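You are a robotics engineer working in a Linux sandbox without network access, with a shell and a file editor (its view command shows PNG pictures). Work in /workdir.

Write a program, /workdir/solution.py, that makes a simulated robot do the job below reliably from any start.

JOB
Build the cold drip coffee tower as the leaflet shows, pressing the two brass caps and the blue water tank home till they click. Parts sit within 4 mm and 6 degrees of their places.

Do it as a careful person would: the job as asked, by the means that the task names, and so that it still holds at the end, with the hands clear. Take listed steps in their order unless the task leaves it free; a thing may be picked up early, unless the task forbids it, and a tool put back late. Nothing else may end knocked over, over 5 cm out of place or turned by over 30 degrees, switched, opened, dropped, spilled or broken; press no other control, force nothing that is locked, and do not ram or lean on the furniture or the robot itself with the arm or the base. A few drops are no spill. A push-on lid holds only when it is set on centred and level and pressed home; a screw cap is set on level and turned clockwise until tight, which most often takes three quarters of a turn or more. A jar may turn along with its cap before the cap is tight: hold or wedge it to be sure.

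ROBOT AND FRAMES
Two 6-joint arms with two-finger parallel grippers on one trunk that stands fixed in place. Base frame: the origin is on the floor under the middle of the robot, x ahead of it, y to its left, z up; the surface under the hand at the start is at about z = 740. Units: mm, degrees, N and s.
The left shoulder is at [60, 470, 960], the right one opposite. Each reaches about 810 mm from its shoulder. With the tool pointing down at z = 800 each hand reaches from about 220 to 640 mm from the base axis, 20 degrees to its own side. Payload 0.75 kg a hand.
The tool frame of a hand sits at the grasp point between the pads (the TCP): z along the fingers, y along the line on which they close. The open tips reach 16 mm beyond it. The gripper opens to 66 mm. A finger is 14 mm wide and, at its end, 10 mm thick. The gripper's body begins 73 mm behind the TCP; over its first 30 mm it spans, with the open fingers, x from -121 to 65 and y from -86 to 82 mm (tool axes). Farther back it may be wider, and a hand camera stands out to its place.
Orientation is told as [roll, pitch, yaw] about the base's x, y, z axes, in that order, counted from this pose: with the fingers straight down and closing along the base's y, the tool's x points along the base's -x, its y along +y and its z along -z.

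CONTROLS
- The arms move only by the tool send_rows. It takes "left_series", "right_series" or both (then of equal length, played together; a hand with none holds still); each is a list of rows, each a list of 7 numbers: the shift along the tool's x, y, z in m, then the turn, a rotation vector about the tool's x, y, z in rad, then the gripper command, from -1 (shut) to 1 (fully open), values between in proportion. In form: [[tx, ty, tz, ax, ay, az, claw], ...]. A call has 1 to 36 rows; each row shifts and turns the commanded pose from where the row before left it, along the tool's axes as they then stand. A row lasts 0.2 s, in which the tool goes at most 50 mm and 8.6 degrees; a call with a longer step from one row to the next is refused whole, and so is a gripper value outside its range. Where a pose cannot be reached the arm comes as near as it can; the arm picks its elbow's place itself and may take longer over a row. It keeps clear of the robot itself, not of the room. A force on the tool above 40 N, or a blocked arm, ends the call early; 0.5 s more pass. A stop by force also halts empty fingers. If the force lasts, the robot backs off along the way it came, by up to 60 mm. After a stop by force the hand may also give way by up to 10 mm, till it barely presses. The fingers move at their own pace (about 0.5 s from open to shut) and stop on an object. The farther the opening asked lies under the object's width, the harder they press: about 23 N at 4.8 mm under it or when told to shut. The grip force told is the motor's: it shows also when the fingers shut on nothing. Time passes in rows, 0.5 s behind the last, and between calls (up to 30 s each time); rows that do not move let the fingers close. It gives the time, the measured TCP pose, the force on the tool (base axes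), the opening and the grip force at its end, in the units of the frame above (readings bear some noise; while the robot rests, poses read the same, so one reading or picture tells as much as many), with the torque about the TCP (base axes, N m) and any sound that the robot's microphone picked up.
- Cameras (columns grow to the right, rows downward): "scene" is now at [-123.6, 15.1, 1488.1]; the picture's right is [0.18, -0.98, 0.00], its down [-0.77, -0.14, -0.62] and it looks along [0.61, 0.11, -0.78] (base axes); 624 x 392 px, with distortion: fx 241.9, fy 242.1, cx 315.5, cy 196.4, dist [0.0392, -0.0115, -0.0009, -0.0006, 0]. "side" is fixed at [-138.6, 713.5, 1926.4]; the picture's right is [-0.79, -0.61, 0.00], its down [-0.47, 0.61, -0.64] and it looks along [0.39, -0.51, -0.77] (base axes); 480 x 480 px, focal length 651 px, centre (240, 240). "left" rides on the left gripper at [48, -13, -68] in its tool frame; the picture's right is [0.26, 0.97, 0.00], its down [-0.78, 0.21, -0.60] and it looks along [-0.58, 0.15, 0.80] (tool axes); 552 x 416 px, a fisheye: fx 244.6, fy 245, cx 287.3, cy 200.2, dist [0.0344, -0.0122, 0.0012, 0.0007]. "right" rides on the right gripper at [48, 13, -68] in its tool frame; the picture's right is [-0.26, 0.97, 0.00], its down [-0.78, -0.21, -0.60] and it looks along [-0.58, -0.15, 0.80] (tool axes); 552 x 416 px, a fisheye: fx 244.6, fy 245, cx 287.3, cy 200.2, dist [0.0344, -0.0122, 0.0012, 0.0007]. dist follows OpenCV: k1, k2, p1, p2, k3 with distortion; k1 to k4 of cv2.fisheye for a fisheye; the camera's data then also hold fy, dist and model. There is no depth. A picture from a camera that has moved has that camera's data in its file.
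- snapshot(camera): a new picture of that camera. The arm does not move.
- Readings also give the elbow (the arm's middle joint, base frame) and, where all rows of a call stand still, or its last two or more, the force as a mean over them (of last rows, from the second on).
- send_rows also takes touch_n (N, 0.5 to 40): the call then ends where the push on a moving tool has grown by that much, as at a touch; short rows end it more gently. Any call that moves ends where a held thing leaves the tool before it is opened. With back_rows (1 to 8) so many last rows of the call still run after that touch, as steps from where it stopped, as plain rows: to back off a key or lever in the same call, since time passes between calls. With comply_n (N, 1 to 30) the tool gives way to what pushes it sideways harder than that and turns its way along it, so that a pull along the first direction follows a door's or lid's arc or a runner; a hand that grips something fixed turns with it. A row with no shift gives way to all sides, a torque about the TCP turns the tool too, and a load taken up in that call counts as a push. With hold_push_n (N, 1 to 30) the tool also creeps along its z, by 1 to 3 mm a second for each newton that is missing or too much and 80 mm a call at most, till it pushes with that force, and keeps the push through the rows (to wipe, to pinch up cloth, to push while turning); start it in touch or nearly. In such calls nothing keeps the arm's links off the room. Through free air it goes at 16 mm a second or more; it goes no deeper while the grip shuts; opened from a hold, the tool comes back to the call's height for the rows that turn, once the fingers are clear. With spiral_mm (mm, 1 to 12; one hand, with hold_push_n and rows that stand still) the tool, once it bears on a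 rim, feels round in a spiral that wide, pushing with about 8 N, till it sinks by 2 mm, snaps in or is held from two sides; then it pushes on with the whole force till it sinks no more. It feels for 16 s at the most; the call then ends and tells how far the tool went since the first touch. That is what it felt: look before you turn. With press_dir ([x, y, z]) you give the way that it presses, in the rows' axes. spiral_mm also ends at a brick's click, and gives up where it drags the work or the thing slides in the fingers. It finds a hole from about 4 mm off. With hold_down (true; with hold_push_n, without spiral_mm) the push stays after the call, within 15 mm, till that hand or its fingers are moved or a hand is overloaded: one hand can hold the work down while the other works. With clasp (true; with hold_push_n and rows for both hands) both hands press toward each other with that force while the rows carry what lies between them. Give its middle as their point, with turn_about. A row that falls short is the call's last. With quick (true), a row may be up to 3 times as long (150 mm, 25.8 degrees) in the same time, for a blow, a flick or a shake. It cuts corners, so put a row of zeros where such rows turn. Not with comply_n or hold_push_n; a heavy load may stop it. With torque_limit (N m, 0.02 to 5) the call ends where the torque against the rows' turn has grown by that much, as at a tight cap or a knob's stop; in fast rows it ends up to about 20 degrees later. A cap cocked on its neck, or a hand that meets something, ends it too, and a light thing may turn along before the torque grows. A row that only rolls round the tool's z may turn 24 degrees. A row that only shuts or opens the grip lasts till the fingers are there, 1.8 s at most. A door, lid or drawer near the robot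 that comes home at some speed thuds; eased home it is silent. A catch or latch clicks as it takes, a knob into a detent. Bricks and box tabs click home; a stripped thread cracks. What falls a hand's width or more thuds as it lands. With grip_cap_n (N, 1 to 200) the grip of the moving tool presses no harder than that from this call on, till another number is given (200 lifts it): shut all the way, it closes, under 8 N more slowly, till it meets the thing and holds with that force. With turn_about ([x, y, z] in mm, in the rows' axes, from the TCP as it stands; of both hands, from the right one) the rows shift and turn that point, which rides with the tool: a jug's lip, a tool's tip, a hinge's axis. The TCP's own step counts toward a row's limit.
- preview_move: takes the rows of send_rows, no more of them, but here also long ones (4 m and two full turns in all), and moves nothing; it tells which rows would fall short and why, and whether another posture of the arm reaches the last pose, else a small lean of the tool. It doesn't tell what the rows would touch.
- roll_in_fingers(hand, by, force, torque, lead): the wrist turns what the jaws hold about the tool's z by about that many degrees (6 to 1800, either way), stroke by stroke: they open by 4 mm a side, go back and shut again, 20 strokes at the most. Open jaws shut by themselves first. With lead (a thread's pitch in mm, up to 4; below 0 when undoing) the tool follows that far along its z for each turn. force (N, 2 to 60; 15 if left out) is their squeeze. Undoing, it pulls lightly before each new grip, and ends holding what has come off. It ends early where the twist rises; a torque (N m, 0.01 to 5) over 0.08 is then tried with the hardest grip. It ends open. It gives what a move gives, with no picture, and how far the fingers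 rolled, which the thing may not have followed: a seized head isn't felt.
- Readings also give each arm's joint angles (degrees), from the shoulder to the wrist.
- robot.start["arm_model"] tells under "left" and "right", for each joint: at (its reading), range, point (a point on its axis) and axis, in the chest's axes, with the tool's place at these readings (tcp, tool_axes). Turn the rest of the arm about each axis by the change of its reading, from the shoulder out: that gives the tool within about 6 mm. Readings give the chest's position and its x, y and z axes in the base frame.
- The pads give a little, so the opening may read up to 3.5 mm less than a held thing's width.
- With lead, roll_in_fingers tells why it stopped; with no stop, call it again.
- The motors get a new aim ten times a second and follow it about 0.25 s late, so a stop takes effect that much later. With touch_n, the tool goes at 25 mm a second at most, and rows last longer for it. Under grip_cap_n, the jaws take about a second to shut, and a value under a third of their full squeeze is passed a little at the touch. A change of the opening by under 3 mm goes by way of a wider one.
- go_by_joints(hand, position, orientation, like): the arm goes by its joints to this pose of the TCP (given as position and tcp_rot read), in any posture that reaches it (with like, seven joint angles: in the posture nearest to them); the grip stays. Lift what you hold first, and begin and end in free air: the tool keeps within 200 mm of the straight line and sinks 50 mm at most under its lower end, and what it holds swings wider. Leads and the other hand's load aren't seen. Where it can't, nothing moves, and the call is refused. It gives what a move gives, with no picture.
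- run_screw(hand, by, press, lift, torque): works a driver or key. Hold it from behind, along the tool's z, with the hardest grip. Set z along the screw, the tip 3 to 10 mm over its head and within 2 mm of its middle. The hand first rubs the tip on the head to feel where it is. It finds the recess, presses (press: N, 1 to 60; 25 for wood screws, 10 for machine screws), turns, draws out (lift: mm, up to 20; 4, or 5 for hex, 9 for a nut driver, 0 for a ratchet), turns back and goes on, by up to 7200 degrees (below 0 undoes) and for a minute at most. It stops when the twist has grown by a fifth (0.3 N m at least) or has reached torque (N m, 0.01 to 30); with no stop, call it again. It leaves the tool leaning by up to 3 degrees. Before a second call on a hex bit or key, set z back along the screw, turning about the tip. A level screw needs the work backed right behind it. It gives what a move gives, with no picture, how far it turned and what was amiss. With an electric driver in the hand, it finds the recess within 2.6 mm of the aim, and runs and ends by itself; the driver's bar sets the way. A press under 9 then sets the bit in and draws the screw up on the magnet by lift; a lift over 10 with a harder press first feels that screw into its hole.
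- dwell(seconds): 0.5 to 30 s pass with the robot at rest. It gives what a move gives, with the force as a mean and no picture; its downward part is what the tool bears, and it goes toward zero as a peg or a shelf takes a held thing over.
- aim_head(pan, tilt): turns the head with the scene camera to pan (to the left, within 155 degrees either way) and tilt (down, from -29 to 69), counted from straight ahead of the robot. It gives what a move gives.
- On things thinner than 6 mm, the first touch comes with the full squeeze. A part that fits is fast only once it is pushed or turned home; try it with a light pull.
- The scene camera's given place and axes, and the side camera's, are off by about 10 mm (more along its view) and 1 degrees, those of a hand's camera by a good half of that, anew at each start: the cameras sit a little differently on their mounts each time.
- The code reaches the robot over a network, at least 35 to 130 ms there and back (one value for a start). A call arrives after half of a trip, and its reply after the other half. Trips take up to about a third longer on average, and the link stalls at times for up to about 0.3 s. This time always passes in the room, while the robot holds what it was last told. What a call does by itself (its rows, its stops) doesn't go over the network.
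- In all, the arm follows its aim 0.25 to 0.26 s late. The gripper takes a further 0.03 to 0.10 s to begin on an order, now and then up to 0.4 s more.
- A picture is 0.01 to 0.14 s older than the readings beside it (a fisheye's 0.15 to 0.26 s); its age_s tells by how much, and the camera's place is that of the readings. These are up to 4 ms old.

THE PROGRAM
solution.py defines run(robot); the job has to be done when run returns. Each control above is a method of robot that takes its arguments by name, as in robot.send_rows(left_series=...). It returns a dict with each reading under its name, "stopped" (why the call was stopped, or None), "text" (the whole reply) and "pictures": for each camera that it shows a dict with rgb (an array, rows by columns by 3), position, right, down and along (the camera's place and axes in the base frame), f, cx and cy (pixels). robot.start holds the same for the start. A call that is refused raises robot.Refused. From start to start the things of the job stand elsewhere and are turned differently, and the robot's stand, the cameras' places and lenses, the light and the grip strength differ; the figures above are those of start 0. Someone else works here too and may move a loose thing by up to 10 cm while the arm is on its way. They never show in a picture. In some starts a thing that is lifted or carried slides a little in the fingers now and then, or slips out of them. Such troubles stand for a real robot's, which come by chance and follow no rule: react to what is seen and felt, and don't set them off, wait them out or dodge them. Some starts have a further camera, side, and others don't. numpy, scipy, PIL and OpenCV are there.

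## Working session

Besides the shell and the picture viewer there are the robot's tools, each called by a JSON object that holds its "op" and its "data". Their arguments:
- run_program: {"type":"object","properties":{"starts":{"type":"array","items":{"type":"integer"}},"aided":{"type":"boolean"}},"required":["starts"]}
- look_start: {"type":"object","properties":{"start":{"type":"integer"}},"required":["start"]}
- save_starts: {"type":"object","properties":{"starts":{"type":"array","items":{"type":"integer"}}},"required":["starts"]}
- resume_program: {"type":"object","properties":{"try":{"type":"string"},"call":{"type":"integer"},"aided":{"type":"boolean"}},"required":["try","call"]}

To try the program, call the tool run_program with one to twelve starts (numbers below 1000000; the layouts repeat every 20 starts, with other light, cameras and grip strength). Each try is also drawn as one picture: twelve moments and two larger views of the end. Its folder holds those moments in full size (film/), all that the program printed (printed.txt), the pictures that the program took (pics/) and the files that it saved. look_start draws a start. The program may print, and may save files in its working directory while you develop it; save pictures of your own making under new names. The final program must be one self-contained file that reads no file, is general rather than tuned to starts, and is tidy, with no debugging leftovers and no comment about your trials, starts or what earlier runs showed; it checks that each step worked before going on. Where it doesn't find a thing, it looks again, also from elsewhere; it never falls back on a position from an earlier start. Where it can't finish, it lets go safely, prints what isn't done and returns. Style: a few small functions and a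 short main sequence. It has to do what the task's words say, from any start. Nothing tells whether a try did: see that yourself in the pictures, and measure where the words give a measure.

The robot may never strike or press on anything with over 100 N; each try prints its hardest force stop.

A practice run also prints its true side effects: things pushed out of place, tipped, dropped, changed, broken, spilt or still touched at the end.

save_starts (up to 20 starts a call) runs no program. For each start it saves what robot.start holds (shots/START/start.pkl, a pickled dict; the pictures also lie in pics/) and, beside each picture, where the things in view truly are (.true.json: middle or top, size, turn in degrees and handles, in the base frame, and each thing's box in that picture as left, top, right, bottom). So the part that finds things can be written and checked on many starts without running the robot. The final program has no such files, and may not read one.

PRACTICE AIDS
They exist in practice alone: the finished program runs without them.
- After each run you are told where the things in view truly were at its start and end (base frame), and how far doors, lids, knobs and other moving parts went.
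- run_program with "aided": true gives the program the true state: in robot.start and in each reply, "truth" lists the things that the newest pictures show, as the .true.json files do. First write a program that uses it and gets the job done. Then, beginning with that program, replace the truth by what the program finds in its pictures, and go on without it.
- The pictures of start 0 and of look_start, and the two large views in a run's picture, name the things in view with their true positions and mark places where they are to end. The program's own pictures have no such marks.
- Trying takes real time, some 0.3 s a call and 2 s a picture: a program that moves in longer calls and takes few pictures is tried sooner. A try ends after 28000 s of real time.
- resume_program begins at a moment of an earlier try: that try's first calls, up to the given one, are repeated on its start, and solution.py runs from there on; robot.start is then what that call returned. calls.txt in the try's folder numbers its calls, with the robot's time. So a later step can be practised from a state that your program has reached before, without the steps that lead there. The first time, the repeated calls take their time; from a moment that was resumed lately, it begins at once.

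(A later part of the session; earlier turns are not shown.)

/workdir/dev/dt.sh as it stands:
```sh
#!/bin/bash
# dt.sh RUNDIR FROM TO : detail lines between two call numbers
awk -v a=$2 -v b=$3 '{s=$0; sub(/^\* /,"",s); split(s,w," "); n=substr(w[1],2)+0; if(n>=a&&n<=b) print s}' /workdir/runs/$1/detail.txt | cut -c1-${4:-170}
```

```bash
cd /workdir; cat src/30_plan.py src/15_kinds.py
```

```text
# ---------------------------------------------------------------- planning

def gaps(points, obstacles, most=40):
    """How far each set of points (sets, points, 3) stays from the table, the robot's platform, the walls and the obstacles."""
    x, y, z = np.ascontiguousarray(np.moveaxis(points, -1, 0), np.float32)
    mounts = np.maximum(np.sqrt((x - 60) ** 2 + (abs(y) - 470) ** 2) - 90, z - 1020)
    gap = np.minimum(np.minimum(mounts, np.maximum(x - 172, z - 840)).min(1), most)
    low, high = (np.array([end(values, 1) for values in (x, y, z)]).T for end in (np.min, np.max))
    gap = np.min([gap, low[:, 2] - TABLE, 890 - high[:, 0], 610 - high[:, 1], 610 + low[:, 1]], 0)
    for shape, pose in obstacles:
        corners = np.float32(apply(pose, shape.corners))
        least, greatest = corners.min(0) - most, corners.max(0) + most
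        near = np.flatnonzero(((low < greatest) & (high > least)).all(1) & (gap > -5))
        boxed = [(values[near] > a) & (values[near] < b) for values, a, b in zip((x, y, z), least, greatest)]
        sets, which = np.nonzero(np.all(boxed, 0))
        if len(sets):
            own = apply(np.float32(inverse(pose)), points[near[sets], which])
            np.minimum.at(gap, near[sets], np.min([hull.heights(own).max(0) for hull in shape.hulls], 0).astype(gap.dtype))
    return gap


def hand_points(opening):
    return HAND_SKIN + np.outer(HAND_SPREAD * opening, [0, 1, 0])


def room_for(kind):
    """The opening that passes round a thing."""
    return min(kind.width + 22, OPEN)


def strain(q):
    """How awkward joint angles are: outstretched, near a limit or the wrist's singular point, or twisted."""
    spare = np.minimum((q - LOWEST) / DEG - [4, 4, 3, 4, 3, 4], (HIGHEST - q) / DEG - [4, 0.8, 4, 4, 4, 4])
    near = np.maximum(1 - spare / [16, 10, 28, 16, 16, 16], 0)
    cost = 5 * (near ** 2).sum(-1) + (q[..., 3] / (90 * DEG)) ** 2 + (q[..., 5] / (150 * DEG)) ** 2
    return np.where((spare > 0).all(-1), cost, np.inf)


def grips(kind, headroom):
    """The ways to hold a kind so high above the table, as hand poses in its own axes, and a cost for each."""
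    tilts = np.arange(-kind.tilt, kind.tilt + 1, 3 if kind.round else 7)
    tilts, leans = np.array(list(product(tilts, [0] if kind.round else [-16, -8, 0, 8, 16]))).T
    depths = min(kind.depth, headroom - 2.5) + kind.width / 2 * np.abs(np.sin(leans * DEG))
    poses = shift(0, 0, kind.pinch) @ turn(0, leans * DEG) @ turn(1, -tilts * DEG) @ TOOL_DOWN @ shift(-2, 0, depths - 16)
    return poses, ((tilts - 15) / 40) ** 2 + (leans / 10) ** 2


def spins(kind):
    return turn(2, np.arange(0, 360, 10 if kind.round else 180) * DEG)


def raised(kind, hand):
    """The hand lifted till its open fingers are clear of the thing, or the held thing is clear of its place."""
    return shift(0, 0, max(min(kind.height - kind.pinch, 20) + kind.depth, kind.entry + 7) + 18) @ hand


def visit_costs(arm, kind, hands, obstacles, closer):
    """What it costs to take or leave a thing with the hand at each pose: infinite where it can't be done."""
    stations = np.stack([hands, raised(kind, hands)], -3)
    q = arm.solve(stations)
    costs = strain(q - arm.offset).mean(-1) + (np.ptp(q[..., 3], axis=-1) / (20 * DEG)) ** 2
    for balk in arm.balks:
        costs += 8 * np.exp(-(((hands - balk) * [2, 2, 2, 0.01]) ** 2).sum((-2, -1)))
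    costs = np.where(np.isnan(costs), np.inf, costs)
    able = np.isfinite(costs)
    if able.any():
        poses, points = np.float32(stations[able].reshape(-1, 4, 4)), np.float32(hand_points(room_for(kind)))
        tips, rest = (gaps(apply(poses, points[some]), obstacles, 20) for some in (points[:, 2] > -20, points[:, 2] <= -20))
        forearm = gaps(apply(np.float32(arm.frames(q[able].reshape(-1, 6))[1]), np.float32(FOREARM_SKIN)), obstacles, 26)
        gap = np.min([tips + 4, rest, forearm - 6], 0).reshape(-1, 2).min(1)
        costs[able] += np.where(gap > arm.margin - closer, (np.maximum(20 - gap, 0) / 7) ** 2, np.inf)
    return costs


@dataclass
class Spot:
    """A place on the bare table."""
    place: np.ndarray
    drop: float = 0
    supports: tuple = ()

    def pose(self):
        return self.place


@dataclass
class Carry:
    """A way to take a thing somewhere: the arm, its hand's pose in the thing's axes, and the thing's goal."""
    cost: float
    arm: Arm = None
    grip: np.ndarray = None
    goal: Spot = None


def cheapest(carries):
    return min(carries, key=lambda carry: carry.cost, default=Carry(np.inf))


def carry_costs(arm, kind, pose, holds, obstacles, closer=0):
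    """The least cost of each hold at a pose of the thing, and the turn about its axis that gives it."""
    hands = pose @ spins(kind) @ holds[:, None]
    costs = visit_costs(arm, kind, hands, obstacles, closer)
    if lean_of(pose) > 20 * DEG:
        costs += (hands[..., 2, 1] / 0.1) ** 2
    return costs.min(1), spins(kind)[costs.argmin(1)]


def plan_carry(arms, kind, start, goal, obstacles):
    """The cheapest way for one of the arms to carry a thing from a pose to a goal."""
    end, best = shift(0, 0, goal.drop) @ goal.pose(), Carry(np.inf)
    holds, costs = grips(kind, min(apply(pose, [0, 0, kind.pinch])[2] for pose in (start, end)) - TABLE)
    for arm in arms:
        taking, spin = carry_costs(arm, kind, start, holds, obstacles)
        able = np.flatnonzero(costs + taking < best.cost)
        if len(able):
            total = (costs + taking)[able] + carry_costs(arm, kind, end, holds[able], obstacles)[0]
            if total.min() < best.cost:
                best = Carry(total.min(), arm, (spin @ holds)[able[total.argmin()]], goal)
    return best


def free_spots(arms, kind, table, obstacles):
    """A few spots on the table with room for a kind, those that both arms reach best first."""
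    places = np.array(list(product(range(300, 600, 15), range(-330, 331, 15), [TABLE + 100])), float)
    radius, yaws = (55, [0]) if kind.round else (100, [0, 45, 90, 135])
    ring = [(r * np.cos(a), r * np.sin(a), z)
            for r, a, z in product(np.linspace(10, radius, 4), np.arange(16) * np.pi / 8, (6, 28))]
    free = gaps(places[:, None] + ring, [(shape, shift(0, 0, 100) @ pose) for shape, pose in obstacles])
    far = np.max([norm(places[:, :2] - arm.shoulder[:2], axis=1) for arm in arms], 0)
    merit, spots = np.where((free > 0) & within(table, places, radius), np.minimum(free, 25) * 3 - far, -np.inf), []
    while len(spots) < 5 and np.isfinite(merit.max()):
        place = places[merit.argmax()]
        merit[norm(places - place, axis=1) < 70] = -np.inf
        spots += [Spot(shift(place[0], place[1], TABLE) @ turn(2, yaw * DEG)) for yaw in yaws]
    return spots


def plan_relay(arms, kind, start, goal, table, obstacles):
    """The first of two carries that take a thing to its goal by way of a free spot.

    The thing is stood there. One that has toppled and can't be stood up at once is laid on its side there.
    """
    def by_way_of(spots, taken):
        best = Carry(np.inf)
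        for spot in spots:
            first = plan_carry(arms, taken, start, spot, obstacles)
            if first.cost < best.cost:
                first.cost += plan_carry(arms, kind, spot.pose(), goal, obstacles).cost
                best = cheapest([best, first])
        return best

    spots = free_spots(arms, kind, table, obstacles)
    standing = by_way_of(spots if lean_of(start) < 120 * DEG else [], kind)
    if standing.arm or not kind.round or lean_of(start) < 20 * DEG:
        return standing
    radius, low, _, high = kind.barrel
    anyhow = replace(kind, pinch=(3 * low + high) / 4, tilt=180)
    lying = shift(0, 0, radius) @ turn(1, np.pi / 2) @ shift(0, 0, -anyhow.pinch)
    return by_way_of([Spot(spot.place @ turn(2, yaw * DEG) @ lying) for spot, yaw in product(spots, range(0, 360, 45))], anyhow)


def unseen(arm, hand, points, screens):
    """The share of the points that the camera would not see, with the hand at a pose."""
    camera = hand @ arm.camera.local
    covered = [hidden(apply(inverse(pose), points), apply(inverse(pose), camera[:3, 3]), shape, grow)
               for shape, pose, grow in [(fingers(OPEN), hand, 2)] + [(*screen, 0) for screen in screens]]
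    return np.any([~arm.picture.shows(arm.picture.project(apply(inverse(camera), points))), *covered], 0).mean()


def plan_view(arm, points, span, obstacles, screens, eyes):
    """A pose of the hand from which its camera sees the points from about a span away, and from another side than eyes."""
    middle = points.mean(0)
    choices = np.arange(-180, 180, 12), (0, 10, 20, 35, 50, 65), (130, 160, 200, 250, 320, 400), (68, 80, 92)
    turns, dips, spans, aims = np.array(list(product(*choices))).T
    hands = (shift(*middle) @ turn(2, turns * DEG) @ turn(1, dips * DEG) @ shift(-spans, 0, 0) @ turn(1, -aims * DEG) @ TOOL_DOWN
             @ shift(*-arm.camera.local[:3, 3]))
    costs = strain(arm.solve(hands) - arm.offset) + np.abs(spans - span) / 30 + ((dips - 10) / 30) ** 2 + (aims - 68) / 50
    for eye in eyes:
        costs += 6 * np.cos(turns * DEG - np.arctan2(*(middle - eye)[1::-1])) ** 2
    able, best = np.flatnonzero(np.isfinite(costs)), (np.inf, None)
    gap = gaps(body_points(arm, arm.solve(hands[able]), np.zeros((0, 3))), obstacles)
    costs[able] += np.where(gap > 18, (40 - gap) / 5, np.inf)
    for k in np.argsort(costs):
        if costs[k] < best[0]:
            best = min(best, (costs[k] + 15 * unseen(arm, hands[k], points, screens), hands[k]), key=lambda pair: pair[0])
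    if best[1] is None:
        raise Trouble("there is no place to look from")
    return best[1]


def body_points(arm, path, load):
    """Points on the hand, its load and the forearm, for each set of joint angles."""
    _, elbow, _, tool = arm.frames(path)
    return np.float32(np.concatenate([apply(tool, np.vstack([hand_points(arm.grip), load])), apply(elbow, FOREARM_SKIN)], 1))


def paced(arm, stops, step):
    """Joint angles through the stops, so that the hand goes about a step at a time, and gently at the ends."""
    fine = np.vstack([np.linspace(a, b, 20) for a, b in zip(stops, stops[1:])])
    lengths = np.maximum(norm(np.diff(arm.tool(fine)[:, :3, 3], axis=0), axis=1), 280 * np.abs(np.diff(fine, axis=0)).max(1))
    along = np.r_[0, np.cumsum(lengths)]
    share = np.linspace(0, 1, int(1.3 * along[-1] / step) + 3)[1:]
    share -= 0.45 * np.sin(2 * np.pi * share) / (2 * np.pi)
    return np.array([np.interp(share * along[-1], along, angles) for angles in fine.T]).T


def plan_route(arm, goal, load, obstacles, room):
    """Joint angles that bring the hand and its load, well clear of everything, to a pose with at least so much room."""
    ends = np.array([arm.hand.pose(), goal])
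    first, last = arm.q, arm.solve(goal)
    if np.isnan(last).any():
        raise Trouble("the place is out of reach")
    here, there = gaps(body_points(arm, np.array([first, last]), load), obstacles)
    if there < room:
        raise Trouble("the hand has no room there")
    least, best = min(here - 3, there - 3, 10), (np.inf, None)
    inward = (arm.shoulder - ends[:, :3, 3]) * [1, 1, 0]
    inward /= norm(inward, axis=1, keepdims=True)
    for attempt in range(200):
        moves = (RANDOM.uniform(0, 1, (2, 1)) * UP + RANDOM.uniform(-0.1, 0.7, (2, 1)) * inward
                 + RANDOM.normal(0, 0.1, (2, 3))) * min(30 * attempt, 250)
        stops = np.array([first, *arm.solve(shift(*moves.T) @ ends), last]) if attempt else np.array([first, last])
        stops = stops[~np.isnan(stops).any(1)]
        path = paced(arm, stops, 20)
        gap = gaps(body_points(arm, path, load), obstacles)
        crowding = np.sum((np.maximum(35 - gap, 0) / 10) ** 2)
        if gap.min() > least and len(path) / 3 + crowding < best[0]:
            best = (len(path) / 3 + crowding, stops)
        if best[1] is not None and (attempt > 25 or gap.min() > 35):
            return paced(arm, best[1], 32)
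    raise Trouble("there is no clear way")
# ---------------------------------------------------------------- the things on the table

@lru_cache(8)
def fingers(opening):
    """Both fingers, in the tool's axes."""
    shape = Shape()
    for side in (1, -1):
        tip, waist, knuckle, root = (
            [(x, side * (opening / 2 + y), z) for x, y in ((far, inner), (near, inner), (near, outer), (far, outer))]
            for far, near, inner, outer, z in ((-3, 7, 0, 1.6, 16), (-14, 13.4, 3.15, 15.9, -16),
                                               (-20, 24, 4.5, 23, -33), (-33, 24, 6, 30, -72)))
        edges = ((tip[0], tip[1]), *list(zip(tip, waist))[:3])
        shape += Shape((Hull(tip + waist), Hull(waist + knuckle + root)), edges)
    return shape


PALM = (block((-25, 25), (-86, 86), (-107, -73)) + block((25, 66), (-35, 35), (-102, -66))
        + block((-125, -25), (-30, 30), (-140, -95)) + lathe((38, -235), (38, -107)))
TUBE = lathe((38, 0), (38, 330))


def hand_skin():
    """Points on the hand, and by how much of the opening each moves along y."""
    finger = [[(x, y, z) for x in xs for y in ys] for xs, ys, z in (
        ((-6, 8), (0, 8), 16), ((-14, 14), (2, 16), -16), ((-20, 24), (4, 23), -33), ((-33, 24), (6, 30), -72))]
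    finger = np.vstack([Hull(low + high).skin(step) for low, high, step in zip(finger, finger[1:], (6, 9, 11))])
    body = np.vstack([hull.skin(14) for hull in PALM.hulls])
    return np.vstack([finger, finger * [1, -1, 1], body]), np.repeat([0.5, -0.5, 0], [len(finger), len(finger), len(body)])


HAND_SKIN, HAND_SPREAD = hand_skin()
FOREARM_SKIN = apply(turn(1, np.pi / 2), TUBE.hulls[0].skin(20))


@dataclass(eq=False)
class Kind:
    """A kind of thing: how it looks, and how it is handled."""
    name: str
    shape: Shape
    tint: tuple             # logs of red to green, blue to green and green, against the table's; and their spread
    width: float = 0        # between the fingers
    pinch: float = 0        # height of the grip
    depth: float = 8        # how far the fingertips pass that height
    entry: float = 0        # how deep it goes into its place
    tilt: float = 70        # the most between the hand and the thing's axis, in degrees
    lifts: tuple = (0,)     # heights above the table at which it may be found
    round: bool = True
    clear: bool = False

    def __post_init__(self):
        self.corners = self.shape.corners
        self.height, self.size = self.corners[:, 2].max(), int(np.ptp(self.corners, axis=0).max())
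        self.middle = (self.corners.min(0) + self.corners.max(0)) / 2
        self.barrel = max(self.shape.walls, key=lambda wall: wall[1] + wall[3])[1:] if self.round else None
        self.faint = 0.22 if self.clear else 0.32  # the least edge support for taking it as found


def shelf(hole):
    return slab(180, 56, 0, 9) + rings((5.5, 9), x=72) + rings((5.5, 9), x=-72) + rings((hole, 9))


def marks(radius, *heights):
    return rings(*((radius + 0.1, z + side) for z in heights for side in (-0.6, 0.6)))


DARK = ((0.28, -0.18, -0.8), (0.06, 0.08, 0.22))
PALE = ((0.14, -0.28, 0.0), (0.04, 0.06, 0.17))
BRASS = ((0.23, -0.72, -0.18), (0.06, 0.17, 0.35))
WHITE = ((0.0, -0.01, 0.38), (0.03, 0.03, 0.13))
STEEL = ((0.0, 0.02, 0.0), (0.03, 0.03, 0.5))
GLASS = ((-0.01, 0.01, 0.06), (0.03, 0.03, 0.15))
AMBER = ((0.17, -0.16, -0.1), (0.06, 0.08, 0.15))
BLUE = ((-0.14, 0.11, 0.0), (0.05, 0.04, 0.15))
PRINT = ((0.03, -0.04, 0.15), (0.06, 0.08, 0.35))

PIN = ((4.4, 20), (4.4, 37.7))
BASE = Kind("base", slab(200, 110, 4, 8.5) + slab(194.6, 104.6, 8.5, 20) + lathe(*PIN, x=72) + lathe(*PIN, x=-72)
            + lathe((34, 20), (34, 26.6)) + rings((30.1, 26.6)), DARK, lifts=(4,), round=False)
BEAKER = Kind("beaker", lathe((28, 0), (28, 70)) + rings((25.7, 70)) + marks(28, 25, 45, 65.1), GLASS, 56, 52, 10, 7, clear=True)
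DARK_POST = Kind("dark post", lathe((10.4, 0), (10.4, 92), (4.6, 92), (4.6, 117), (3.3, 119)), DARK,
                 21, 70, 12, 18, 85, (0, 12))
PALE_POST = Kind("pale post", lathe((10.4, 0), (10.4, 80), (4.6, 80), (4.6, 89), (3.45, 89), (3.45, 98.5), (2.1, 100)), PALE,
                 21, 60, 12, 18, 85, (0, 12))
DARK_SHELF = Kind("dark shelf", shelf(18.5), DARK, 56, 4.5, 7, 27, lifts=(0, 14), round=False)
PALE_SHELF = Kind("pale shelf", shelf(10.5), PALE, 56, 4.5, 7, 20, lifts=(0, 14), round=False)
FUNNEL = Kind("funnel", lathe((15.8, 0), (17.7, 2.6), (17.7, 18), (26, 18), (26, 60)) + rings((22.6, 60)), AMBER,
              52, 45, 10, 18, clear=True)
FILTER = Kind("filter", lathe((21.5, 0), (21.5, 2.5), (2.9, 2.5), (2.9, 15), (5.9, 15), (5.9, 26.4), (4.8, 28)), STEEL,
              12, 23, 5.5, 16, 30)
DISH = Kind("dish", lathe((20.7, 0), (21.8, 2), (21.8, 7), (27.5, 7), (27.5, 17)), WHITE, 55, 13, 6, 7)
CAP = Kind("cap", lathe((11, 0), (11, 12), (9.6, 16.3), (4.8, 20)), BRASS, 22, 10.5, 5, 11)
NOZZLE = Kind("nozzle", lathe((1.8, 0), (1.8, 8.5), (9.4, 8.5), (9.4, 18.5), (17.6, 18.5), (17.6, 34)) + rings((11.2, 34)), BRASS,
              36, 28, 6, 10)
TANK = Kind("tank", lathe((9, 0), (9, 11.5), (24.5, 11.5), (29, 19), (29, 72)) + rings((26.4, 72)) + marks(29, 36.2, 56.2), BLUE,
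            58, 50, 10, 12, 88, clear=True)
LID = Kind("lid", lathe((22.7, 0), (22.7, 7.8), (29, 7.8), (29, 12.8), (8.4, 12.8), (8.4, 24.2), (7.2, 26)), DARK, 17.5, 21, 5, 8)
EASEL = prism([(-214, 0, 0), (214, 0, 0), (214, 143, 260), (-214, 143, 260)],
              [(-214, 160, 0), (214, 160, 0), (214, 150, 260), (-214, 150, 260)])
LEAFLET = Kind("leaflet", Shape(EASEL.hulls, EASEL.edges[:4]), PRINT, round=False)
STAND = Kind("stand", slab(171, 60, 0, 22.5), WHITE, round=False)
RACK = Kind("rack", slab(230, 50, 0, 12), WHITE, round=False)
RAILS = Kind("rails", block((-52, -38), (-86, 86), (0, 14)) + block((38, 52), (-86, 86), (0, 14)) + slab(76, 14, 0, 9),
             ((0.19, -0.27, -0.3), (0.05, 0.07, 0.25)), round=False)

FIXTURES = [LEAFLET, STAND, RACK, RAILS]
PARTS = [LEAFLET, DARK_SHELF, PALE_SHELF, RAILS, STAND, DARK_POST, DARK_POST, PALE_POST, PALE_POST, RACK,
         DISH, LID, NOZZLE, CAP, CAP, FUNNEL, TANK, FILTER, BEAKER]
```

```bash
cd /workdir; grep '^\*' runs/054_start472/detail.txt | cut -c1-200 | tail -40; cat runs/054_start472/printed.txt | tail -20
```

```text
* c81 TEXT stopped in row 9 (left hand): the held thing left the tool; the commanded pose is now the measured one
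* c82 PRINT beaker: stopped in row 9 (left hand): the held thing left the tool; the commanded pose is now the measured one
* c86 MOVED beaker [665. 59. 775.] -> [670. 64. 775.] tilt 0
* c91 found beaker e[-4.5 3.1 0.] lean 0.0/0 foot 0
* c136 SLIP dark post row 6/28 from [523.7 369.8 752.] at [402.2 433.2 826.5]
* c138 PRINT dark post: slipped
* c159 found dark post e[-2.1 3.8 -0.6] lean 90.0/90 foot -4
* c331 SLIP filter row 8/23 from [334.5 431.5 740.1] at [434.7 283.8 860.4]
* c333 PRINT filter: slipped
* c354 found filter e[-2.1 3.6 0.] lean 0.0/0 foot 0
* c490 TEXT heard: thud
* c490 SLIP pale shelf row 9/25 from [590.9 -326.9 753.9] at [527.9 -183.9 918.]
* c492 PRINT pale shelf: slipped
* c513 found pale shelf e[-1.5 2.6 0.5] lean 0.0/0 foot 14
* c661 TEXT stopped in row 10 (right hand): the held thing left the tool; the commanded pose is now the measured one
* c662 PRINT tank: stopped in row 10 (right hand): the held thing left the tool; the commanded pose is now the measured one
* c681 found tank e[-4. 3.1 0.3] lean 90.4/91 foot -12
* c693 PRINT tank: the fingers did not get hold of it
* c702 PRINT tank: the fingers did not get hold of it
* c720 PRINT tank: the fingers did not get hold of it
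* c729 PRINT tank: the fingers did not get hold of it
* c738 PRINT tank: the fingers did not get hold of it
* c749 PRINT tank: the fingers did not get hold of it
* c751 PRINT Not done: tank, lid (the tank could not be brought to its place).
* c753 END looks 262 t1437.0 wall 1951 cpu 90 mem 461
```

```bash
cd /workdir; dev/dt.sh 054_start472 655 755 190 | head -120
```

```text
c655 L235 come_over r j0.7/0.2 tank 0.72/444 d1.0/0.0 e[-2.6 3.1 0.8] lean 0.0/0 foot 0 rel [20.9 0. 43.9] [-0. -0. 0.4]
c657 L236 grip r j0.5/0.0 tank 0.75/709 d0.1/0.0 e[-2.6 3.2 0.8] lean 0.0/0 foot 0 rel [0.9 0.3 0.3] [-0.2 0.1 0.3]
c660 L237 take r j0.6/0.1 tank 0.77/713 d0.4/0.1 e[-2.8 3.1 0.6] lean 0.4/0 foot 45 rel [0.8 0. 0.] [-0.2 0.1 0.2] op 57.6 F[-0. -0. -6.]
c661 TEXT stopped in row 10 (right hand): the held thing left the tool; the commanded pose is now the measured one
c662 PRINT tank: stopped in row 10 (right hand): the held thing left the tool; the commanded pose is now the measured one
c664 search tank
c666 L238 close_views r j1.8/0.1 base:0.69 delf:0.62 pelf:0.76 dost:0.82 post:0.81 ccap:0.46
c668 L239 close_views r j0.8/0.1 delf:0.65 pelf:0.59 dost:0.90 post:0.61 dish:0.35 nzle:0.68 ccap:0.33 fter:0.42
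c671 L240 close_views l j1.2/0.1 base:0.81 delf:0.69 dost:0.84 dost:0.92 dish:0.22 fter:0.56 bker:0.50
c671 find tank 0.44 [276.1 -201.2 770.] tilt 92 views 3
c675 L241 close_views r j0.4/0.1 base:0.75 pelf:0.69 bker:0.34
c677 L242 close_views r j0.8/0.1 delf:0.61 pelf:0.62 dost:0.91 post:0.68 dish:0.31 nzle:0.63 ccap:0.23 fter:0.39
c681 L243 close_views l j0.5/0.0 base:0.75 delf:0.64 dost:0.67 dost:0.91 bker:0.44
c681 find tank 0.43 [275. -199.9 769.3] tilt 90 views 6
c681 found tank e[-4. 3.1 0.3] lean 90.4/91 foot -12
c681 take tank right cost 5.0 at [309.4 -210.6 769.5] lean 90 hand tilt 4/86
c688 L244 come_over r j1.7/0.2 tank 0.67/534 d1.5/1.3 e[-3.1 2.4 0.5] lean 89.9/91 foot -12 rel [-3. 1.3 48.5] [-0.2 -0.5 0.9]
c690 L245 come_over r j0.2/0.1 tank 0.65/554 d0.2/0.1 e[-2.9 2.6 0.6] lean 89.8/91 foot -12 rel [-4.5 0.1 48.2] [-0.2 -0.2 0.2]
c692 L246 grip r j1.7/0.1 tank 0.73/783 d0.9/0.2 e[-3. 2.4 1.4] lean 90.0/91 foot -12 rel [-1.2 -0.5 0.9] [-0.2 -0.1 -0.3]
c693 PRINT tank: the fingers did not get hold of it
c695 take tank right cost 5.0 at [310.1 -212.1 770.4] lean 90 hand tilt 4/86
c699 L247 come_over r j0.9/0.2 tank 0.65/533 d0.6/0.5 e[-2.9 1.9 2.3] lean 89.5/90 foot -12 rel [-3.3 0.5 47.8] [0. -0.4 -0.4]
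c701 L248 grip r j1.0/0.1 tank 0.68/742 d1.6/0.2 e[-3. 1.9 0.5] lean 89.7/90 foot -12 rel [0.6 -0.2 0.7] [0.4 0.2 0.]
c702 PRINT tank: the fingers did not get hold of it
c704 take tank right cost 5.0 at [310.2 -212.5 768.4] lean 90 hand tilt 4/86
c708 L249 come_over r j0.8/0.1 tank 0.67/532 d0.3/0.2 e[-2.8 2.1 0.8] lean 89.5/90 foot -12 rel [-3.5 -0.3 48.] [-0.3 -0.2 0.1]
c710 L250 grip r j1.5/0.2 tank 0.73/761 d1.3/0.1 e[-2.8 2. 2.1] lean 89.4/90 foot -12 rel [0.7 -4. -1.4] [0.8 0. 0.1]
c713 L251 come_over r j0.4/0.1 tank 0.68/549 d0.8/1.1 e[-3.3 1.6 2.1] lean 89.3/90 foot -12 rel [-2.8 3.7 47.7] [-0.2 -0. -0.9]
c715 L252 come_over r j0.2/0.1 tank 0.68/533 d0.5/0.5 e[-3. 1.6 1.9] lean 89.1/90 foot -12 rel [-3.7 1.3 48.6] [-0.2 -0.1 -0.7]
c717 L253 come_over r j0.2/0.0 tank 0.67/541 d0.2/0.2 e[-3.1 1.7 1.9] lean 89.1/90 foot -12 rel [-3.1 0.8 48.3] [-0.2 -0.1 -0.]
c719 L254 grip r j1.4/0.1 tank 0.75/721 d0.7/0.2 e[-3. 1.6 2.5] lean 89.3/90 foot -12 rel [0.9 0.1 0.7] [-0.1 -0.1 -0.]
c720 PRINT tank: the fingers did not get hold of it
c722 take tank right cost 4.8 at [310.4 -212.8 770.] lean 89 hand tilt 6/83
c726 L255 come_over r j0.7/0.1 tank 0.67/528 d0.4/0.1 e[-3.4 1.4 2.4] lean 89.2/90 foot -12 rel [-5.7 -0. 47.9] [0.3 -0.2 -0.1]
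c728 L256 grip r j0.9/0.1 tank 0.71/722 d0.3/0.4 e[-3.5 1.4 2.4] lean 88.9/90 foot -12 rel [-0. -0.7 1.4] [-0.1 -0.2 0.2]
c729 PRINT tank: the fingers did not get hold of it
c731 take tank right cost 4.7 at [310. -213.1 769.7] lean 89 hand tilt 6/83
c735 L257 come_over r j0.5/0.1 tank 0.68/535 d0.2/0.3 e[-3.5 1. 2.3] lean 89.0/90 foot -12 rel [-4.2 0.6 46.1] [-0.1 0.2 -0.1]
c737 L258 grip r j1.2/0.1 tank 0.71/735 d0.3/0.4 e[-3.6 1.1 2.3] lean 88.8/90 foot -12 rel [-0.2 -1.6 1.] [0.4 -0.3 -0.1]
c738 PRINT tank: the fingers did not get hold of it
c740 take tank right cost 4.7 at [309.9 -213.3 769.5] lean 89 hand tilt 6/83
c744 L259 come_over r j0.6/0.1 tank 0.67/537 d0.4/0.2 e[-3.8 0.8 2.4] lean 88.9/90 foot -12 rel [-4.1 2.5 47.4] [-0.1 0.3 -0.1]
c746 L260 come_over r j0.2/0.0 tank 0.68/528 d0.2/0.1 e[-3.7 0.6 2.4] lean 89.0/90 foot -12 rel [-4.5 -0.6 48.] [0.1 0.2 0.1]
c748 L261 grip r j1.2/0.1 tank 0.70/742 d0.7/0.2 e[-3.6 0.7 2.9] lean 89.1/90 foot -12 rel [-0.4 -1.3 0.7] [-0.1 0.1 -0.2]
c749 PRINT tank: the fingers did not get hold of it
c751 PRINT Not done: tank, lid (the tank could not be brought to its place).
c751 leave left [-0.8 0.2 -0.2 3.1 1.3 0.5], right [-0.2 0.1 -0.9 1. 1.3 -2.6]
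c753 END looks 262 t1437.0 wall 1951 cpu 90 mem 461
```

```bash
cd /workdir; cat src/10_arm.py; cat dev/h.py
```

```text
# ---------------------------------------------------------------- arms

UPPER_ARM, UPPER_BEND, FOREARM, HAND = np.hypot(300, 60), np.arctan2(60, 300), 300.0, 199.75
LOWEST = np.array([-170, -98, 22, -172, 4, -172]) * DEG
HIGHEST = np.array([170, 70, 172, 172, 122, 172]) * DEG
OPEN = 66.0
FRICTION = np.array([0.18, 0.23, 0.42, 0.15, 0.26, 0.2]) * DEG
BINDING = np.array([0.0, 0.2, 0.0, 0.0, 0.0, 0.0]) * DEG  # further friction, for each 100 mm of lever
DROOP = np.array([0.0, 0.31, 0.1, 0.7, 0.42, 0.0]) * DEG  # of the motors, for each 100 mm of lever
RUN_UP = np.array([0.5, 0.6, 0.7, 1.0, 1.0, 1.0]) * DEG
STIFFNESS = np.array([60, 110, 150, 10, 37, 10])  # N m for a radian
SHOULDER = np.arange(6) == 1
COARSENESS = np.array([700, 1e5, 1e5, 45, 45, 30])  # how badly each joint serves for small sideways moves
WANDER = spread(1.5, 0.25)  # what the calibration leaves unexplained
MOUNTING = spread((3.5, 3.5, 7), 0.7)  # how far a hand's camera sits from its given place
ROW_UNITS = np.array([1e-3, 1e-3, 1e-3, 1, 1, 1])


def told_pose(position, degrees):
    """A tool's pose from its position and its roll, pitch and yaw, as the robot tells them."""
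    pose = shift(*position)
    pose[:3, :3] = Rotation.from_euler("xyz", degrees, degrees=True).as_matrix()
    return pose @ TOOL_DOWN


class Link:
    """Calls the robot's controls, passes the readings on to the arms and keeps the sounds that the replies tell of."""

    def __init__(self, robot):
        self.robot, self.start, self.arms, self.sounds = robot, robot.start, [], []

    def call(self, control, **arguments):
        try:
            reply = getattr(self.robot, control)(**arguments)
        except self.robot.Refused as refusal:
            raise Trouble(f"a move was refused: {refusal}") from None
        self.sounds += re.findall(r"snap|pop", " ".join(re.findall(r"heard:.*", reply["text"])))
        for arm in self.arms:
            arm.note(reply)
        return reply

    def clicked(self, heard):
        """Whether, after so many sounds, something has clicked home and not popped off again."""
        return self.sounds[heard:][-1:] == ["snap"]

    def picture(self, camera):
        return Picture(self.robot.snapshot(camera=camera)["pictures"][camera])


class Arm:
    """One arm: its geometry, where it truly is, and moves that allow for its joints' friction."""

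    def __init__(self, link, name, belief):
        self.link, self.name, self.belief = link, name, belief
        side = 1 if name == "right" else -1
        self.signs = np.array([side, 1, 1, side, 1, side])
        self.shoulder = np.add(link.start["chest position"], link.start["arm_model"][name]["point"][1])
        self.offset = np.zeros(6)       # true joint angles less their readings
        self.sag = np.zeros(6)          # how the links bend, for each 100 mm of lever
        self.ways = np.ones(6)          # which way each joint moved last
        self.trim = np.zeros((2, 6))    # learnt part of the command's lead, going down and going up
        self.balks = []                 # the hand's poses where it has fallen short
        self.margin = 4                 # the least room between the hand and what it works beside
        self.offset_slot = belief.add(self.offset.__iadd__, np.array([2.2, 1.5, 1.5, 3.5, 2.2, 3.5]) * DEG)
        self.sag_slot = belief.add(self.sag.__iadd__, np.array([0, 0.15, 0.15, 0.2, 0.2, 0]) * DEG)
        self.hand = Node(belief, self, deviations=WANDER)
        self.grip, self.read = OPEN, np.zeros(6)
        self.note(link.start)
        self.start_over()
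        view = link.start["pictures"][name]
        self.picture, camera = Picture(view), shift(*view["position"])
        camera[:3, :3] = Rotation.from_matrix(np.c_[view["right"], view["down"], view["along"]]).as_matrix()
        self.camera = Node(belief, self.hand, inverse(self.tool(self.read)) @ camera, MOUNTING)

    def frames(self, q):
        """Poses of the shoulder, elbow, wrist and tool for joint angles (..., 6)."""
        q = np.moveaxis(np.asarray(q), -1, 0)
        shoulder = shift(*self.shoulder) @ turn(2, q[0]) @ turn(1, q[1])
        elbow = shoulder @ shift(60, 0, 300) @ turn(1, q[2] - np.pi / 2)
        wrist = elbow @ shift(FOREARM, 0, 0) @ turn(0, q[3]) @ turn(1, q[4])
        return shoulder, elbow, wrist, wrist @ turn(0, q[5]) @ shift(HAND, 0, 0) @ turn(1, np.pi / 2)

    def tool(self, q):
        return self.frames(q)[3]

    def jacobian(self, q):
        """Tool motion, in the tool's own axes, for each joint."""
        step = inverse(self.tool(q)) @ self.tool(q + 1e-5 * np.eye(6))
        return np.c_[step[:, :3, 3], step[:, 2, 1], step[:, 0, 2], step[:, 1, 0]].T / 1e-5

    def solve(self, hand):
        """True joint angles for hand pose(s), elbow up and wrist bent down; NaN where out of reach."""
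        tool = hand @ inverse(self.hand.local)
        to = tool[..., :3, 3] - HAND * tool[..., :3, 2] - self.shoulder
        span = norm(to, axis=-1)
        with np.errstate(invalid="ignore"):
            bend = np.arccos((span ** 2 - UPPER_ARM ** 2 - FOREARM ** 2) / (2 * UPPER_ARM * FOREARM))
        lean = np.arccos(to[..., 2] / span) - np.arctan2(FOREARM * np.sin(bend), UPPER_ARM + FOREARM * np.cos(bend))
        waist = np.arctan2(to[..., 1], to[..., 0])
        w = turn(1, np.pi / 2 - lean - bend) @ turn(2, -waist) @ tool @ turn(1, -np.pi / 2)
        roll, spin = np.arctan2(w[..., 1, 0], -w[..., 2, 0]), np.arctan2(w[..., 0, 1], w[..., 0, 2])
        pitch = np.arccos(np.clip(w[..., 0, 0], -1, 1))
        q = np.stack([waist, lean - UPPER_BEND, bend + UPPER_BEND, roll, pitch, spin], -1)
        return np.where(((q - self.offset > LOWEST) & (q - self.offset < HIGHEST)).all(-1, keepdims=True), q, np.nan)

    def levers(self, q):
        """The lever of the hand's weight about each joint, in units of 100 mm."""
        heights = (self.tool(q + 1e-5 * np.eye(7, 6)) @ [0, 0, -110, 1])[:, 2]
        return (heights[:6] - heights[6]) / 1e-3

    def bend(self, q):
        """True joint angles less their readings."""
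        return self.offset - self.sag * self.levers(q)

    @property
    def q(self):
        return self.read + self.bend(self.read)

    def pose(self):
        return self.tool(self.q)

    def jaws(self):
        return [(fingers(self.opening), self.hand.pose())]

    def body(self):
        """The shapes of the hand, the forearm and the upper arm, with their poses."""
        shoulder, elbow, _, _ = self.frames(self.q)
        return [(fingers(self.opening) + PALM, self.hand.pose()),
                (TUBE, elbow @ turn(1, np.pi / 2)), (TUBE, shoulder @ turn(1, UPPER_BEND))]

    def slopes(self):
        slopes = np.zeros((6, len(self.belief.cov)))
        slopes[:, self.offset_slot] = adjoint(self.pose()) @ self.jacobian(self.q)
        slopes[:, self.sag_slot] = -slopes[:, self.offset_slot] * self.levers(self.read)
        return slopes

    def note(self, reply):
        """Takes in the readings of a reply."""
        name = self.name
        q = np.radians(reply[name + "_joint angles"])[[0, 1, 3, 4, 5, 6]] * self.signs
        told, weight = told_pose(reply[name + "_position"], reply[name + "_tcp_rot"]), np.array([1 / 200] * 3 + [1] * 3)
        jacobian, miss = self.jacobian(q) * weight[:, None], untwist(inverse(self.tool(q)) @ told) * weight
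        q = q + np.linalg.solve(jacobian.T @ jacobian + np.eye(6), jacobian.T @ miss)
        moved = norm(q - self.read) / DEG
        keep = np.exp(-(moved / 60) ** 2 - min(moved, 3) / 150)
        self.hand.local = twist(keep * untwist(self.hand.local))
        self.belief.fade(self.hand.slot, keep, np.diag(np.sqrt(1 - keep ** 2) * WANDER))
        self.read, self.opening, self.force = q, reply[name + "_opening"], np.array(reply[name + "_force"])

    def reading(self, q):
        """What the joints read at these true angles."""
        return q - self.bend(q - self.offset)

    def friction(self, q):
        return FRICTION + BINDING * np.abs(self.levers(q))

    def aim(self, q, ways):
        """The command that brings the joints to these true angles, moving those ways."""
        read = self.reading(q)
        trim = (1 - ways) / 2 * self.trim[0] + (1 + ways) / 2 * self.trim[1]
        return read + DROOP * self.levers(read) + ways * self.friction(read) + trim

    def start_over(self):
        """Takes the motors' aim to be where they stand."""
        self.command, self.anchored = np.clip(self.read + DROOP * self.levers(self.read), LOWEST, HIGHEST), False
        self.sent = self.tool(self.command)

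    def anchor(self):
        """Tells the motors their aim outright, as rows only add to it. That may be refused near the other arm."""
        like = np.degrees(self.command * self.signs)
        position = self.sent[:3, 3].round(1)
        orientation = Rotation.from_matrix((self.sent @ TOOL_DOWN)[:3, :3]).as_euler("xyz", degrees=True).round(1)
        with suppress(Trouble):
            self.link.call("go_by_joints", hand=self.name, position=position.tolist(), orientation=orientation.tolist(),
                           like=np.insert(like, 2, 0).tolist())
            self.sent, self.anchored = told_pose(position, orientation), True

    def row(self, pose):
        """The row that takes the motors' aim on to a pose. Rows count to four decimals; the next one makes up the rest."""
        row = (untwist(inverse(self.sent) @ pose) * ROW_UNITS).round(4)
        self.sent = self.sent @ twist(row / ROW_UNITS)
        return [*row, 2 * self.grip / OPEN - 1]

    def send(self, commands):
        """Plays commanded joint angles as rows."""
        rows = []
        for command in commands:
            poses = self.tool(np.linspace(self.command, command, 11))
            steps = np.array([untwist(step) for step in inverse(poses[:-1]) @ poses[1:]])
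            count = int(max(norm(steps[:, :3], axis=1).max() / 4.2, norm(steps[:, 3:], axis=1).max() / (0.75 * DEG))) + 1
            rows += [self.row(pose) for pose in self.tool(np.linspace(self.command, command, count + 1)[1:])]
            self.command = command
        for first in range(0, len(rows), 36):
            reply = self.link.call("send_rows", **{self.name + "_series": rows[first:first + 36]})
            if reply["stopped"] or "out of reach" in reply["text"]:
                self.balks += [] if reply["stopped"] else [self.hand.pose()]
                self.start_over()
                self.anchor()
                raise Trouble(reply["stopped"] or "the hand fell short")

    def follow(self, path, joints=True):
        """Moves some joints through true angles, one a row, leading each by its friction."""
        here, commands = self.q, []
        for q in path:
            moving = np.abs(q - here) > 0.04 * DEG
            ways = np.where(moving, np.sign(q - here), self.ways)
            if (ways != self.ways)[1:3].any():
                commands.append(self.aim(here, 0.9 * ways + 0.1 * self.ways))
            here, self.ways = np.where(moving, q, here), ways
            commands.append(self.aim(here, ways))
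        self.send(np.where(joints, commands, self.command))

    def swing(self, angle):
        """Turns the shoulder alone, so that the hand keeps to its arc however the joint sticks and slips."""
        angles = np.linspace(0, angle, int(abs(angle) / (0.3 * DEG)) + 2)[1:]
        self.follow(self.q + np.outer(angles, SHOULDER), SHOULDER)

    def nudge(self, points, moves):
        """Moves points that ride on the hand a little sideways, mainly by the wrist."""
        moved = apply(self.tool(self.q + 1e-5 * np.eye(7, 6)) @ inverse(self.pose()), points)[..., :2].reshape(7, -1)
        slopes = (moved[:6] - moved[6]).T / 1e-5
        step = np.linalg.solve(slopes.T @ slopes + np.diag(COARSENESS ** 2), slopes.T @ moves[:, :2].ravel())
        joints = np.abs(step * slopes).max(0) > 0.22
        self.arrive(self.q + step * joints, self.ways, joints)
        self.ease(joints)

    def line(self, goal, step):
        """Joint angles along the straight line from the hand to a pose."""
        start = self.hand.pose()
        whole = untwist(inverse(start) @ goal)
        count = int(max(norm(whole[:3]), 100 * norm(whole[3:])) / step) + 1
        path = self.solve(np.array([start @ twist(whole * (k + 1) / count) for k in range(count)]))
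        if np.isnan(path).any():
            raise Trouble("the way is out of reach")
        return path

    def poise(self, pose, onward):
        """Comes to a pose with every joint already moving the way that it must go on."""
        q, further = self.solve(pose), self.solve(onward)
        if np.isnan(q + further).any():
            raise Trouble("the place is out of reach")
        self.arrive(q, np.where(np.abs(further - q) > 0.15 * DEG, np.sign(further - q), self.ways))

    def arrive(self, q, ways, joints=True):
        """Comes to these true angles after a short run-up those ways."""
        back = q - ways * RUN_UP * joints
        self.follow([back, back, (back + q) / 2, q, q], joints)
        self.learn(q, joints)

    def learn(self, q, joints=True):
        """Corrects the commands' lead by what the joints have missed these true angles."""
        miss = np.clip(self.reading(q) - self.read, -DEG / 2, DEG / 2)
        self.trim[(self.ways > 0).astype(int), np.arange(6)] += 0.5 * miss * joints

    def lift(self, kind):
        """Takes the hand straight up or, at the end of its reach, up on the shoulder's arc."""
        ends = np.array([self.hand.pose(), raised(kind, self.hand.pose())])
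        if np.isnan(self.solve(ends)).any():
            self.swing(-np.ptp(ends[:, 2, 3]) / norm(ends[0, :2, 3] - self.shoulder[:2]))
        else:
            self.follow(self.line(ends[1], 6))

    def ease(self, joints=True):
        """Takes back the lead by which some joints were moved, so that their friction holds them still."""
        self.send([self.command - self.ways * self.friction(self.read) * joints])

    def relax(self):
        """Takes any push off the hand."""
        self.send([self.read + DROOP * self.levers(self.read)])

    def set_grip(self, opening):
        self.grip = opening
        self.send([self.command])

    def lean_on(self, force, rows=4):
        """Commands that raise the push at the hand, by a force in the base frame, without moving it aside."""
        torques = self.jacobian(self.q)[:3].T @ self.pose()[:3, :3].T @ force / 1000
        return list(np.linspace(self.command, self.command + torques / STIFFNESS, rows + 1)[1:])
"dev harness: runs main.run with logging only (truth, if there, is used for the log alone)"
import os; os.environ['OPENBLAS_NUM_THREADS']='1'
import sys,pickle,time,re,traceback,cProfile,resource; sys.path[:0]=['/workdir/dev','/workdir']
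import main
from main import *
np.set_printoptions(precision=1,suppress=True,linewidth=220)
KINDS={k.name:k for k in [BASE]+PARTS}
def kname(n):
    w=n.split()
    if w[1]=='tower' and w[0] in('dark','pale'): return w[0]+' '+w[2]
    return 'filter' if 'filter' in n else w[-1]
PROFILE=False
class G: start=None; stop=9999; notes=[]; ev=[]; depth=0; pics=[]; npk=0; n=0; truth=[]; looks=[]; known={}; f=None; bench=None; t=0
def log(s,ev=False):
    if G.f is None: G.f=open('detail.txt','w')
    s=re.sub(r'\[ +','[',re.sub(r' +',' ',s)).replace(' ]',']'); G.f.write(('* ' if ev else '')+f'c{G.n} {s}\n'); G.f.flush()
main.print=lambda s:log('PRINT '+s,True)
class Rec:
    def __init__(s,robot): s.robot=robot; s.start=robot.start; s.Refused=robot.Refused
    def __getattr__(s,n):
        f=getattr(s.robot,n)
        def g(**kw):
            if G.n>=G.stop: raise SystemExit
            r=f(**kw); G.n+=1; G.t=r['text'].split('t: ')[1].split()[0] if 't: ' in r['text'] else G.t
            if n=='snapshot': keep_pic(r['pictures'][kw['camera']])
            if n=='snapshot': G.truth=r.get('truth',[]); watch_truth()
            for l in r['text'].split('\n'):
                if not re.match(r'(t:|hardest press|stops so far|left_|right_|chest|head pan|taken|(left|right) joints allow)',l): log('TEXT '+l[:150],'snap' not in l)
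            return r
        return g
def watch_truth():
    held=[t.kind.name for t in (G.bench.things if G.bench else []) if t.parent and not isinstance(t.parent,Thing)]
    for t in G.truth:
        k=kname(t['name']); L=G.known.setdefault(k,[]); c=np.array(t['centre']); d=[norm(c-p) for p in L]
        if len(L)<(2 if 'post' in k or k=='cap' else 1) and min(d,default=99)>8: L.append(c); continue
        i=int(np.argmin(d))
        if d[i]>4 and k not in held and k!=getattr(G,'just',None): log(f'MOVED {k} {L[i]} -> {c} tilt {t["tilt"]}',True)
        if d[i]>4 and len(L)>1 and k in held:
            h=[x for x in G.bench.things if x.kind.name==k and x.parent and not isinstance(x.parent,Thing)]; i=getattr(G,'hi',i) if getattr(G,'hk',None) is h[0] else i; G.hi,G.hk=i,h[0]
        L[i]=c
    G.just=held[0] if held else None
def true_of(th):
    c=apply(th.pose(),[0,0,th.kind.height/2]); T=[t for t in G.truth if kname(t['name'])==th.kind.name]
    return min(T,key=lambda t:norm(t['centre']-c)) if T else None
def vs(th):
    t=true_of(th)
    return f" e{apply(th.pose(),[0,0,th.kind.height/2])-t['centre']} lean {lean_of(th.pose())/DEG:.1f}/{t['tilt']} foot {t['foot_top_z'][0]-740:.0f}" if t else ''
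_look=Bench.look
def look(b,arm,focus=None):
    G.bench=b; G.notes=[]; before=arm.camera.pose(); p0=focus.pose() if focus else None; G.sup={}; fit=_look(b,arm,focus); d=untwist(inverse(before)@arm.camera.pose())
    fr=sys._getframe(1)
    while fr.f_code.co_name in('g','sight','glance','<listcomp>'): fr=fr.f_back
    S=fr.f_locals.get('self'); S=S if isinstance(S,Setting) else None; s=f'L{len(G.looks)} {fr.f_code.co_name} {arm.name[0]} j{norm(d[:3]):.1f}/{norm(d[3:])/DEG:.1f}'; ev=False
    if focus:
        u=untwist(inverse(p0)@focus.pose()); s+=f' {focus.kind.name} {fit.support:.2f}/{fit.count} d{norm(u[:3]):.1f}/{norm(u[3:5])/DEG:.1f}'+vs(focus); ev=norm(u[:3])>9
        if S: s+=f' off {S.off()[:3,3]} mis {S.misfit():.1f}'
        elif 'carry' in fr.f_locals: u=untwist(inverse(arm.hand.pose())@focus.pose()@fr.f_locals['carry'].grip); s+=f' rel {u[:3]} {u[3:]/DEG}'
        s+=f' op {arm.opening} F{np.round(arm.force)}' if arm.opening<64 else ''
    else: s+=' '+' '.join(f'{t.kind.name[0]}{t.kind.name[-3:]}:{f.support:.2f}' for t,f in G.sup.items() if f.count>20)
    log(s,ev)
    G.looks.append(dict(notes=G.notes,h=arm.name,n=G.n,cam=arm.camera.pose(),hand=arm.hand.pose(),opening=arm.opening,truth=G.truth,fn=fr.f_code.co_name,q=arm.q,read=arm.read,ways=arm.ways.copy(),command=arm.command.copy(),force=arm.force,
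        focus=b.things.index(focus) if focus else None,things=[(t.kind.name,t.pose(),G.sup[t].support if t in G.sup else None,t.parent is arm.hand,t.placed,t.lost) for t in b.things]))
    return fit
Bench.look=look
_measure=Bench.measure
def measure(b,arm,node,*a,**k):
    fit=_measure(b,arm,node,*a,**k)
    if isinstance(node,Thing) and hasattr(G,'sup'): G.sup[node]=fit
    return fit
Bench.measure=measure
def wrapf(owner,name,before=None,after=None):
    f=getattr(owner,name)
    def g(*a,**k):
        if before: before(*a)
        r=f(*a,**k)
        if after: after(r,*a)
        return r
    setattr(owner,name,g)
def tilt_of(P): return np.arccos(-P[2,2])/DEG
wrapf(main,'fit_part',lambda b,k,s:log(f'== {k.name} t{G.t} cpu{time.process_time():.0f}'))
wrapf(main,'take',lambda b,t,c:log(f'take {t.kind.name} {c.arm.name} cost {c.cost:.1f} {"RELAY" if isinstance(c.goal,Spot) else ""} at {t.pose()[:3,3]} lean {lean_of(t.pose())/DEG:.0f} hand tilt {tilt_of(t.pose()@c.grip):.0f}/{tilt_of(c.grip):.0f}'))
wrapf(main,'find',None,lambda r,k,v,*a:log(f'find {k.name} {r[1]:.2f} {apply(r[0],k.middle)} tilt {lean_of(r[0])/DEG:.0f} views {len(v)}'))
wrapf(Bench,'search',lambda b,t:log(f'search {t.kind.name}'),lambda r,b,t:log(f'found {t.kind.name}'+vs(t),True))
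def errors(b,tag):
    def e(t): c=apply(t.pose(),[0,0,t.kind.height/2]); return min((c-p for p in G.known.get(t.kind.name,[c*9])),key=norm)
    e0=e(b.base)*[1,1,0]; E=np.array([norm(e(t)-e0) for t in b.loose_parts()]); log(f'{tag} base {e0} errors {E.round().astype(int)}',E.max()>15 and tag=='SURVEY')
wrapf(Bench,'set_on_holders',lambda b:errors(b,'FOUND'),lambda r,b:errors(b,'RAISED'))
wrapf(Bench,'survey',None,lambda r,b:errors(b,'SURVEY'))
wrapf(main,'leave',lambda b:log('leave '+', '.join(f'{a.name} {a.offset/DEG}' for a in b.arms)))
def keep_pic(p,flush=False):
    if p is not None: G.pics.append(dict({k:v for k,v in p.items() if k!='rgb'},jpg=cv2.imencode('.jpg',np.ascontiguousarray(p['rgb'][...,::-1]),[cv2.IMWRITE_JPEG_QUALITY,95,cv2.IMWRITE_JPEG_SAMPLING_FACTOR,cv2.IMWRITE_JPEG_SAMPLING_FACTOR_444])[1]))
    if len(G.pics)==100 or flush: pickle.dump(G.pics,open(f'shots{G.npk}.pkl','wb')); G.npk+=1; G.pics=[]
def idx(n): return None if n is None else n.parent.name if isinstance(n.parent,Arm) else n.slot.start//6
def event(owner,name,args):
    f=getattr(owner,name)
    def g(s,*a,**k):
        if not G.depth: G.ev.append((name,)+args(s,*a,**k))
        elif name=='note': G.notes.append((name,)+args(s,*a,**k))
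        G.depth+=1
        try: return f(s,*a,**k)
        finally: G.depth-=1
    setattr(owner,name,g)
event(Arm,'note',lambda s,r:(s.name,{k:v for k,v in r.items() if k.startswith(s.name+'_')},s.ways.copy(),getattr(s,'command',np.zeros(6)).copy(),s.grip))
event(Bench,'look',lambda s,arm,focus=None:(arm.name,idx(focus),len(G.looks),[(idx(t),t.kind.name,t.lost,t.placed) for t in s.things]))
event(Bench,'measure',lambda s,arm,node,*a,guess=None,**k:(arm.name,idx(node),None if guess is None else inverse(arm.camera.pose())@guess))
for n in('waver','shake'): event(Thing,n,lambda s,*mm:(idx(s),*mm))
event(Thing,'grasp',lambda s,arm:(idx(s),arm.name))
event(Thing,'lay',lambda s,pose:(idx(s),pose,G.bench.base.pose()))
event(Thing,'rest',lambda s,parent,pose,*mm:(idx(s),idx(parent),pose,mm,s.pose(),G.bench.base.pose()))
event(Thing,'put',lambda s,parent,pose:(idx(s),idx(parent),pose))
event(Thing,'loosen',lambda s,dev:(idx(s),dev))
class P(pickle.Pickler):
    def persistent_id(s,o): return o.name if isinstance(o,Kind) else 'link' if isinstance(o,Link) else 'pic' if isinstance(o,Picture) else None
def checkpoint(b,what,obj=None):
    with open(f'ck{G.n}_{what}.pkl','wb') as f: P(f).dump((b,obj))
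def restore(robot,path):
    link=Link(robot)
    class U(pickle.Unpickler):
        def persistent_load(s,i): return link if i=='link' else None if i=='pic' else KINDS[i]
    b,obj=U(open(path,"rb")).load(); link.arms=b.arms; G.bench=b
    for a in b.arms:
        a.margin=4
        if hasattr(robot,"snapshot"): a.picture=link.picture(a.name)
    return b,obj
wrapf(main,'fit_part',lambda b,k,s:checkpoint(b,k.name.replace(' ','')))
wrapf(Setting,'insert',lambda s:s.kind in(PALE_SHELF,CAP,TANK,FILTER) and checkpoint(s.bench,'enter'+s.kind.name.replace(' ',''),s))
def finish(b):
    steps=STEPS[sum(t.placed for t in b.things)-1:]
    try:
        while steps: main.fit_part(b,steps[0][0],Site(b,*steps[0])); steps=steps[1:]
    except Trouble as t: log(f'PRINT Not done {t}',True)
    main.leave(b)
def run(robot,job=None):
    t0=time.time(); cv2.setNumThreads(1); pr=cProfile.Profile()
    import ctypes
        for n in('scipy_openblas_set_num_threads64_','scipy_openblas_set_num_threads','openblas_set_num_threads'):
            if hasattr(ctypes.CDLL(l),n): getattr(ctypes.CDLL(l),n)(1)
    if PROFILE: pr.enable()
    try: (job or main.run)(Rec(robot))
    except SystemExit: pass
    except Exception: log('CRASH '+traceback.format_exc()[-900:],True)
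    log(f'END looks {len(G.looks)} t{G.t} wall {time.time()-t0:.0f} cpu {time.process_time():.0f} mem {resource.getrusage(0).ru_maxrss//1000}',True); PROFILE and pr.dump_stats('prof.out'); pickle.dump(G.looks,open('log.pkl','wb')); keep_pic(None,True)
    pickle.dump(dict(ev=G.ev,start=dict(robot.start,pictures={h:robot.start['pictures'].get(h) for h in('left','right')})),open('events.pkl','wb'))
```

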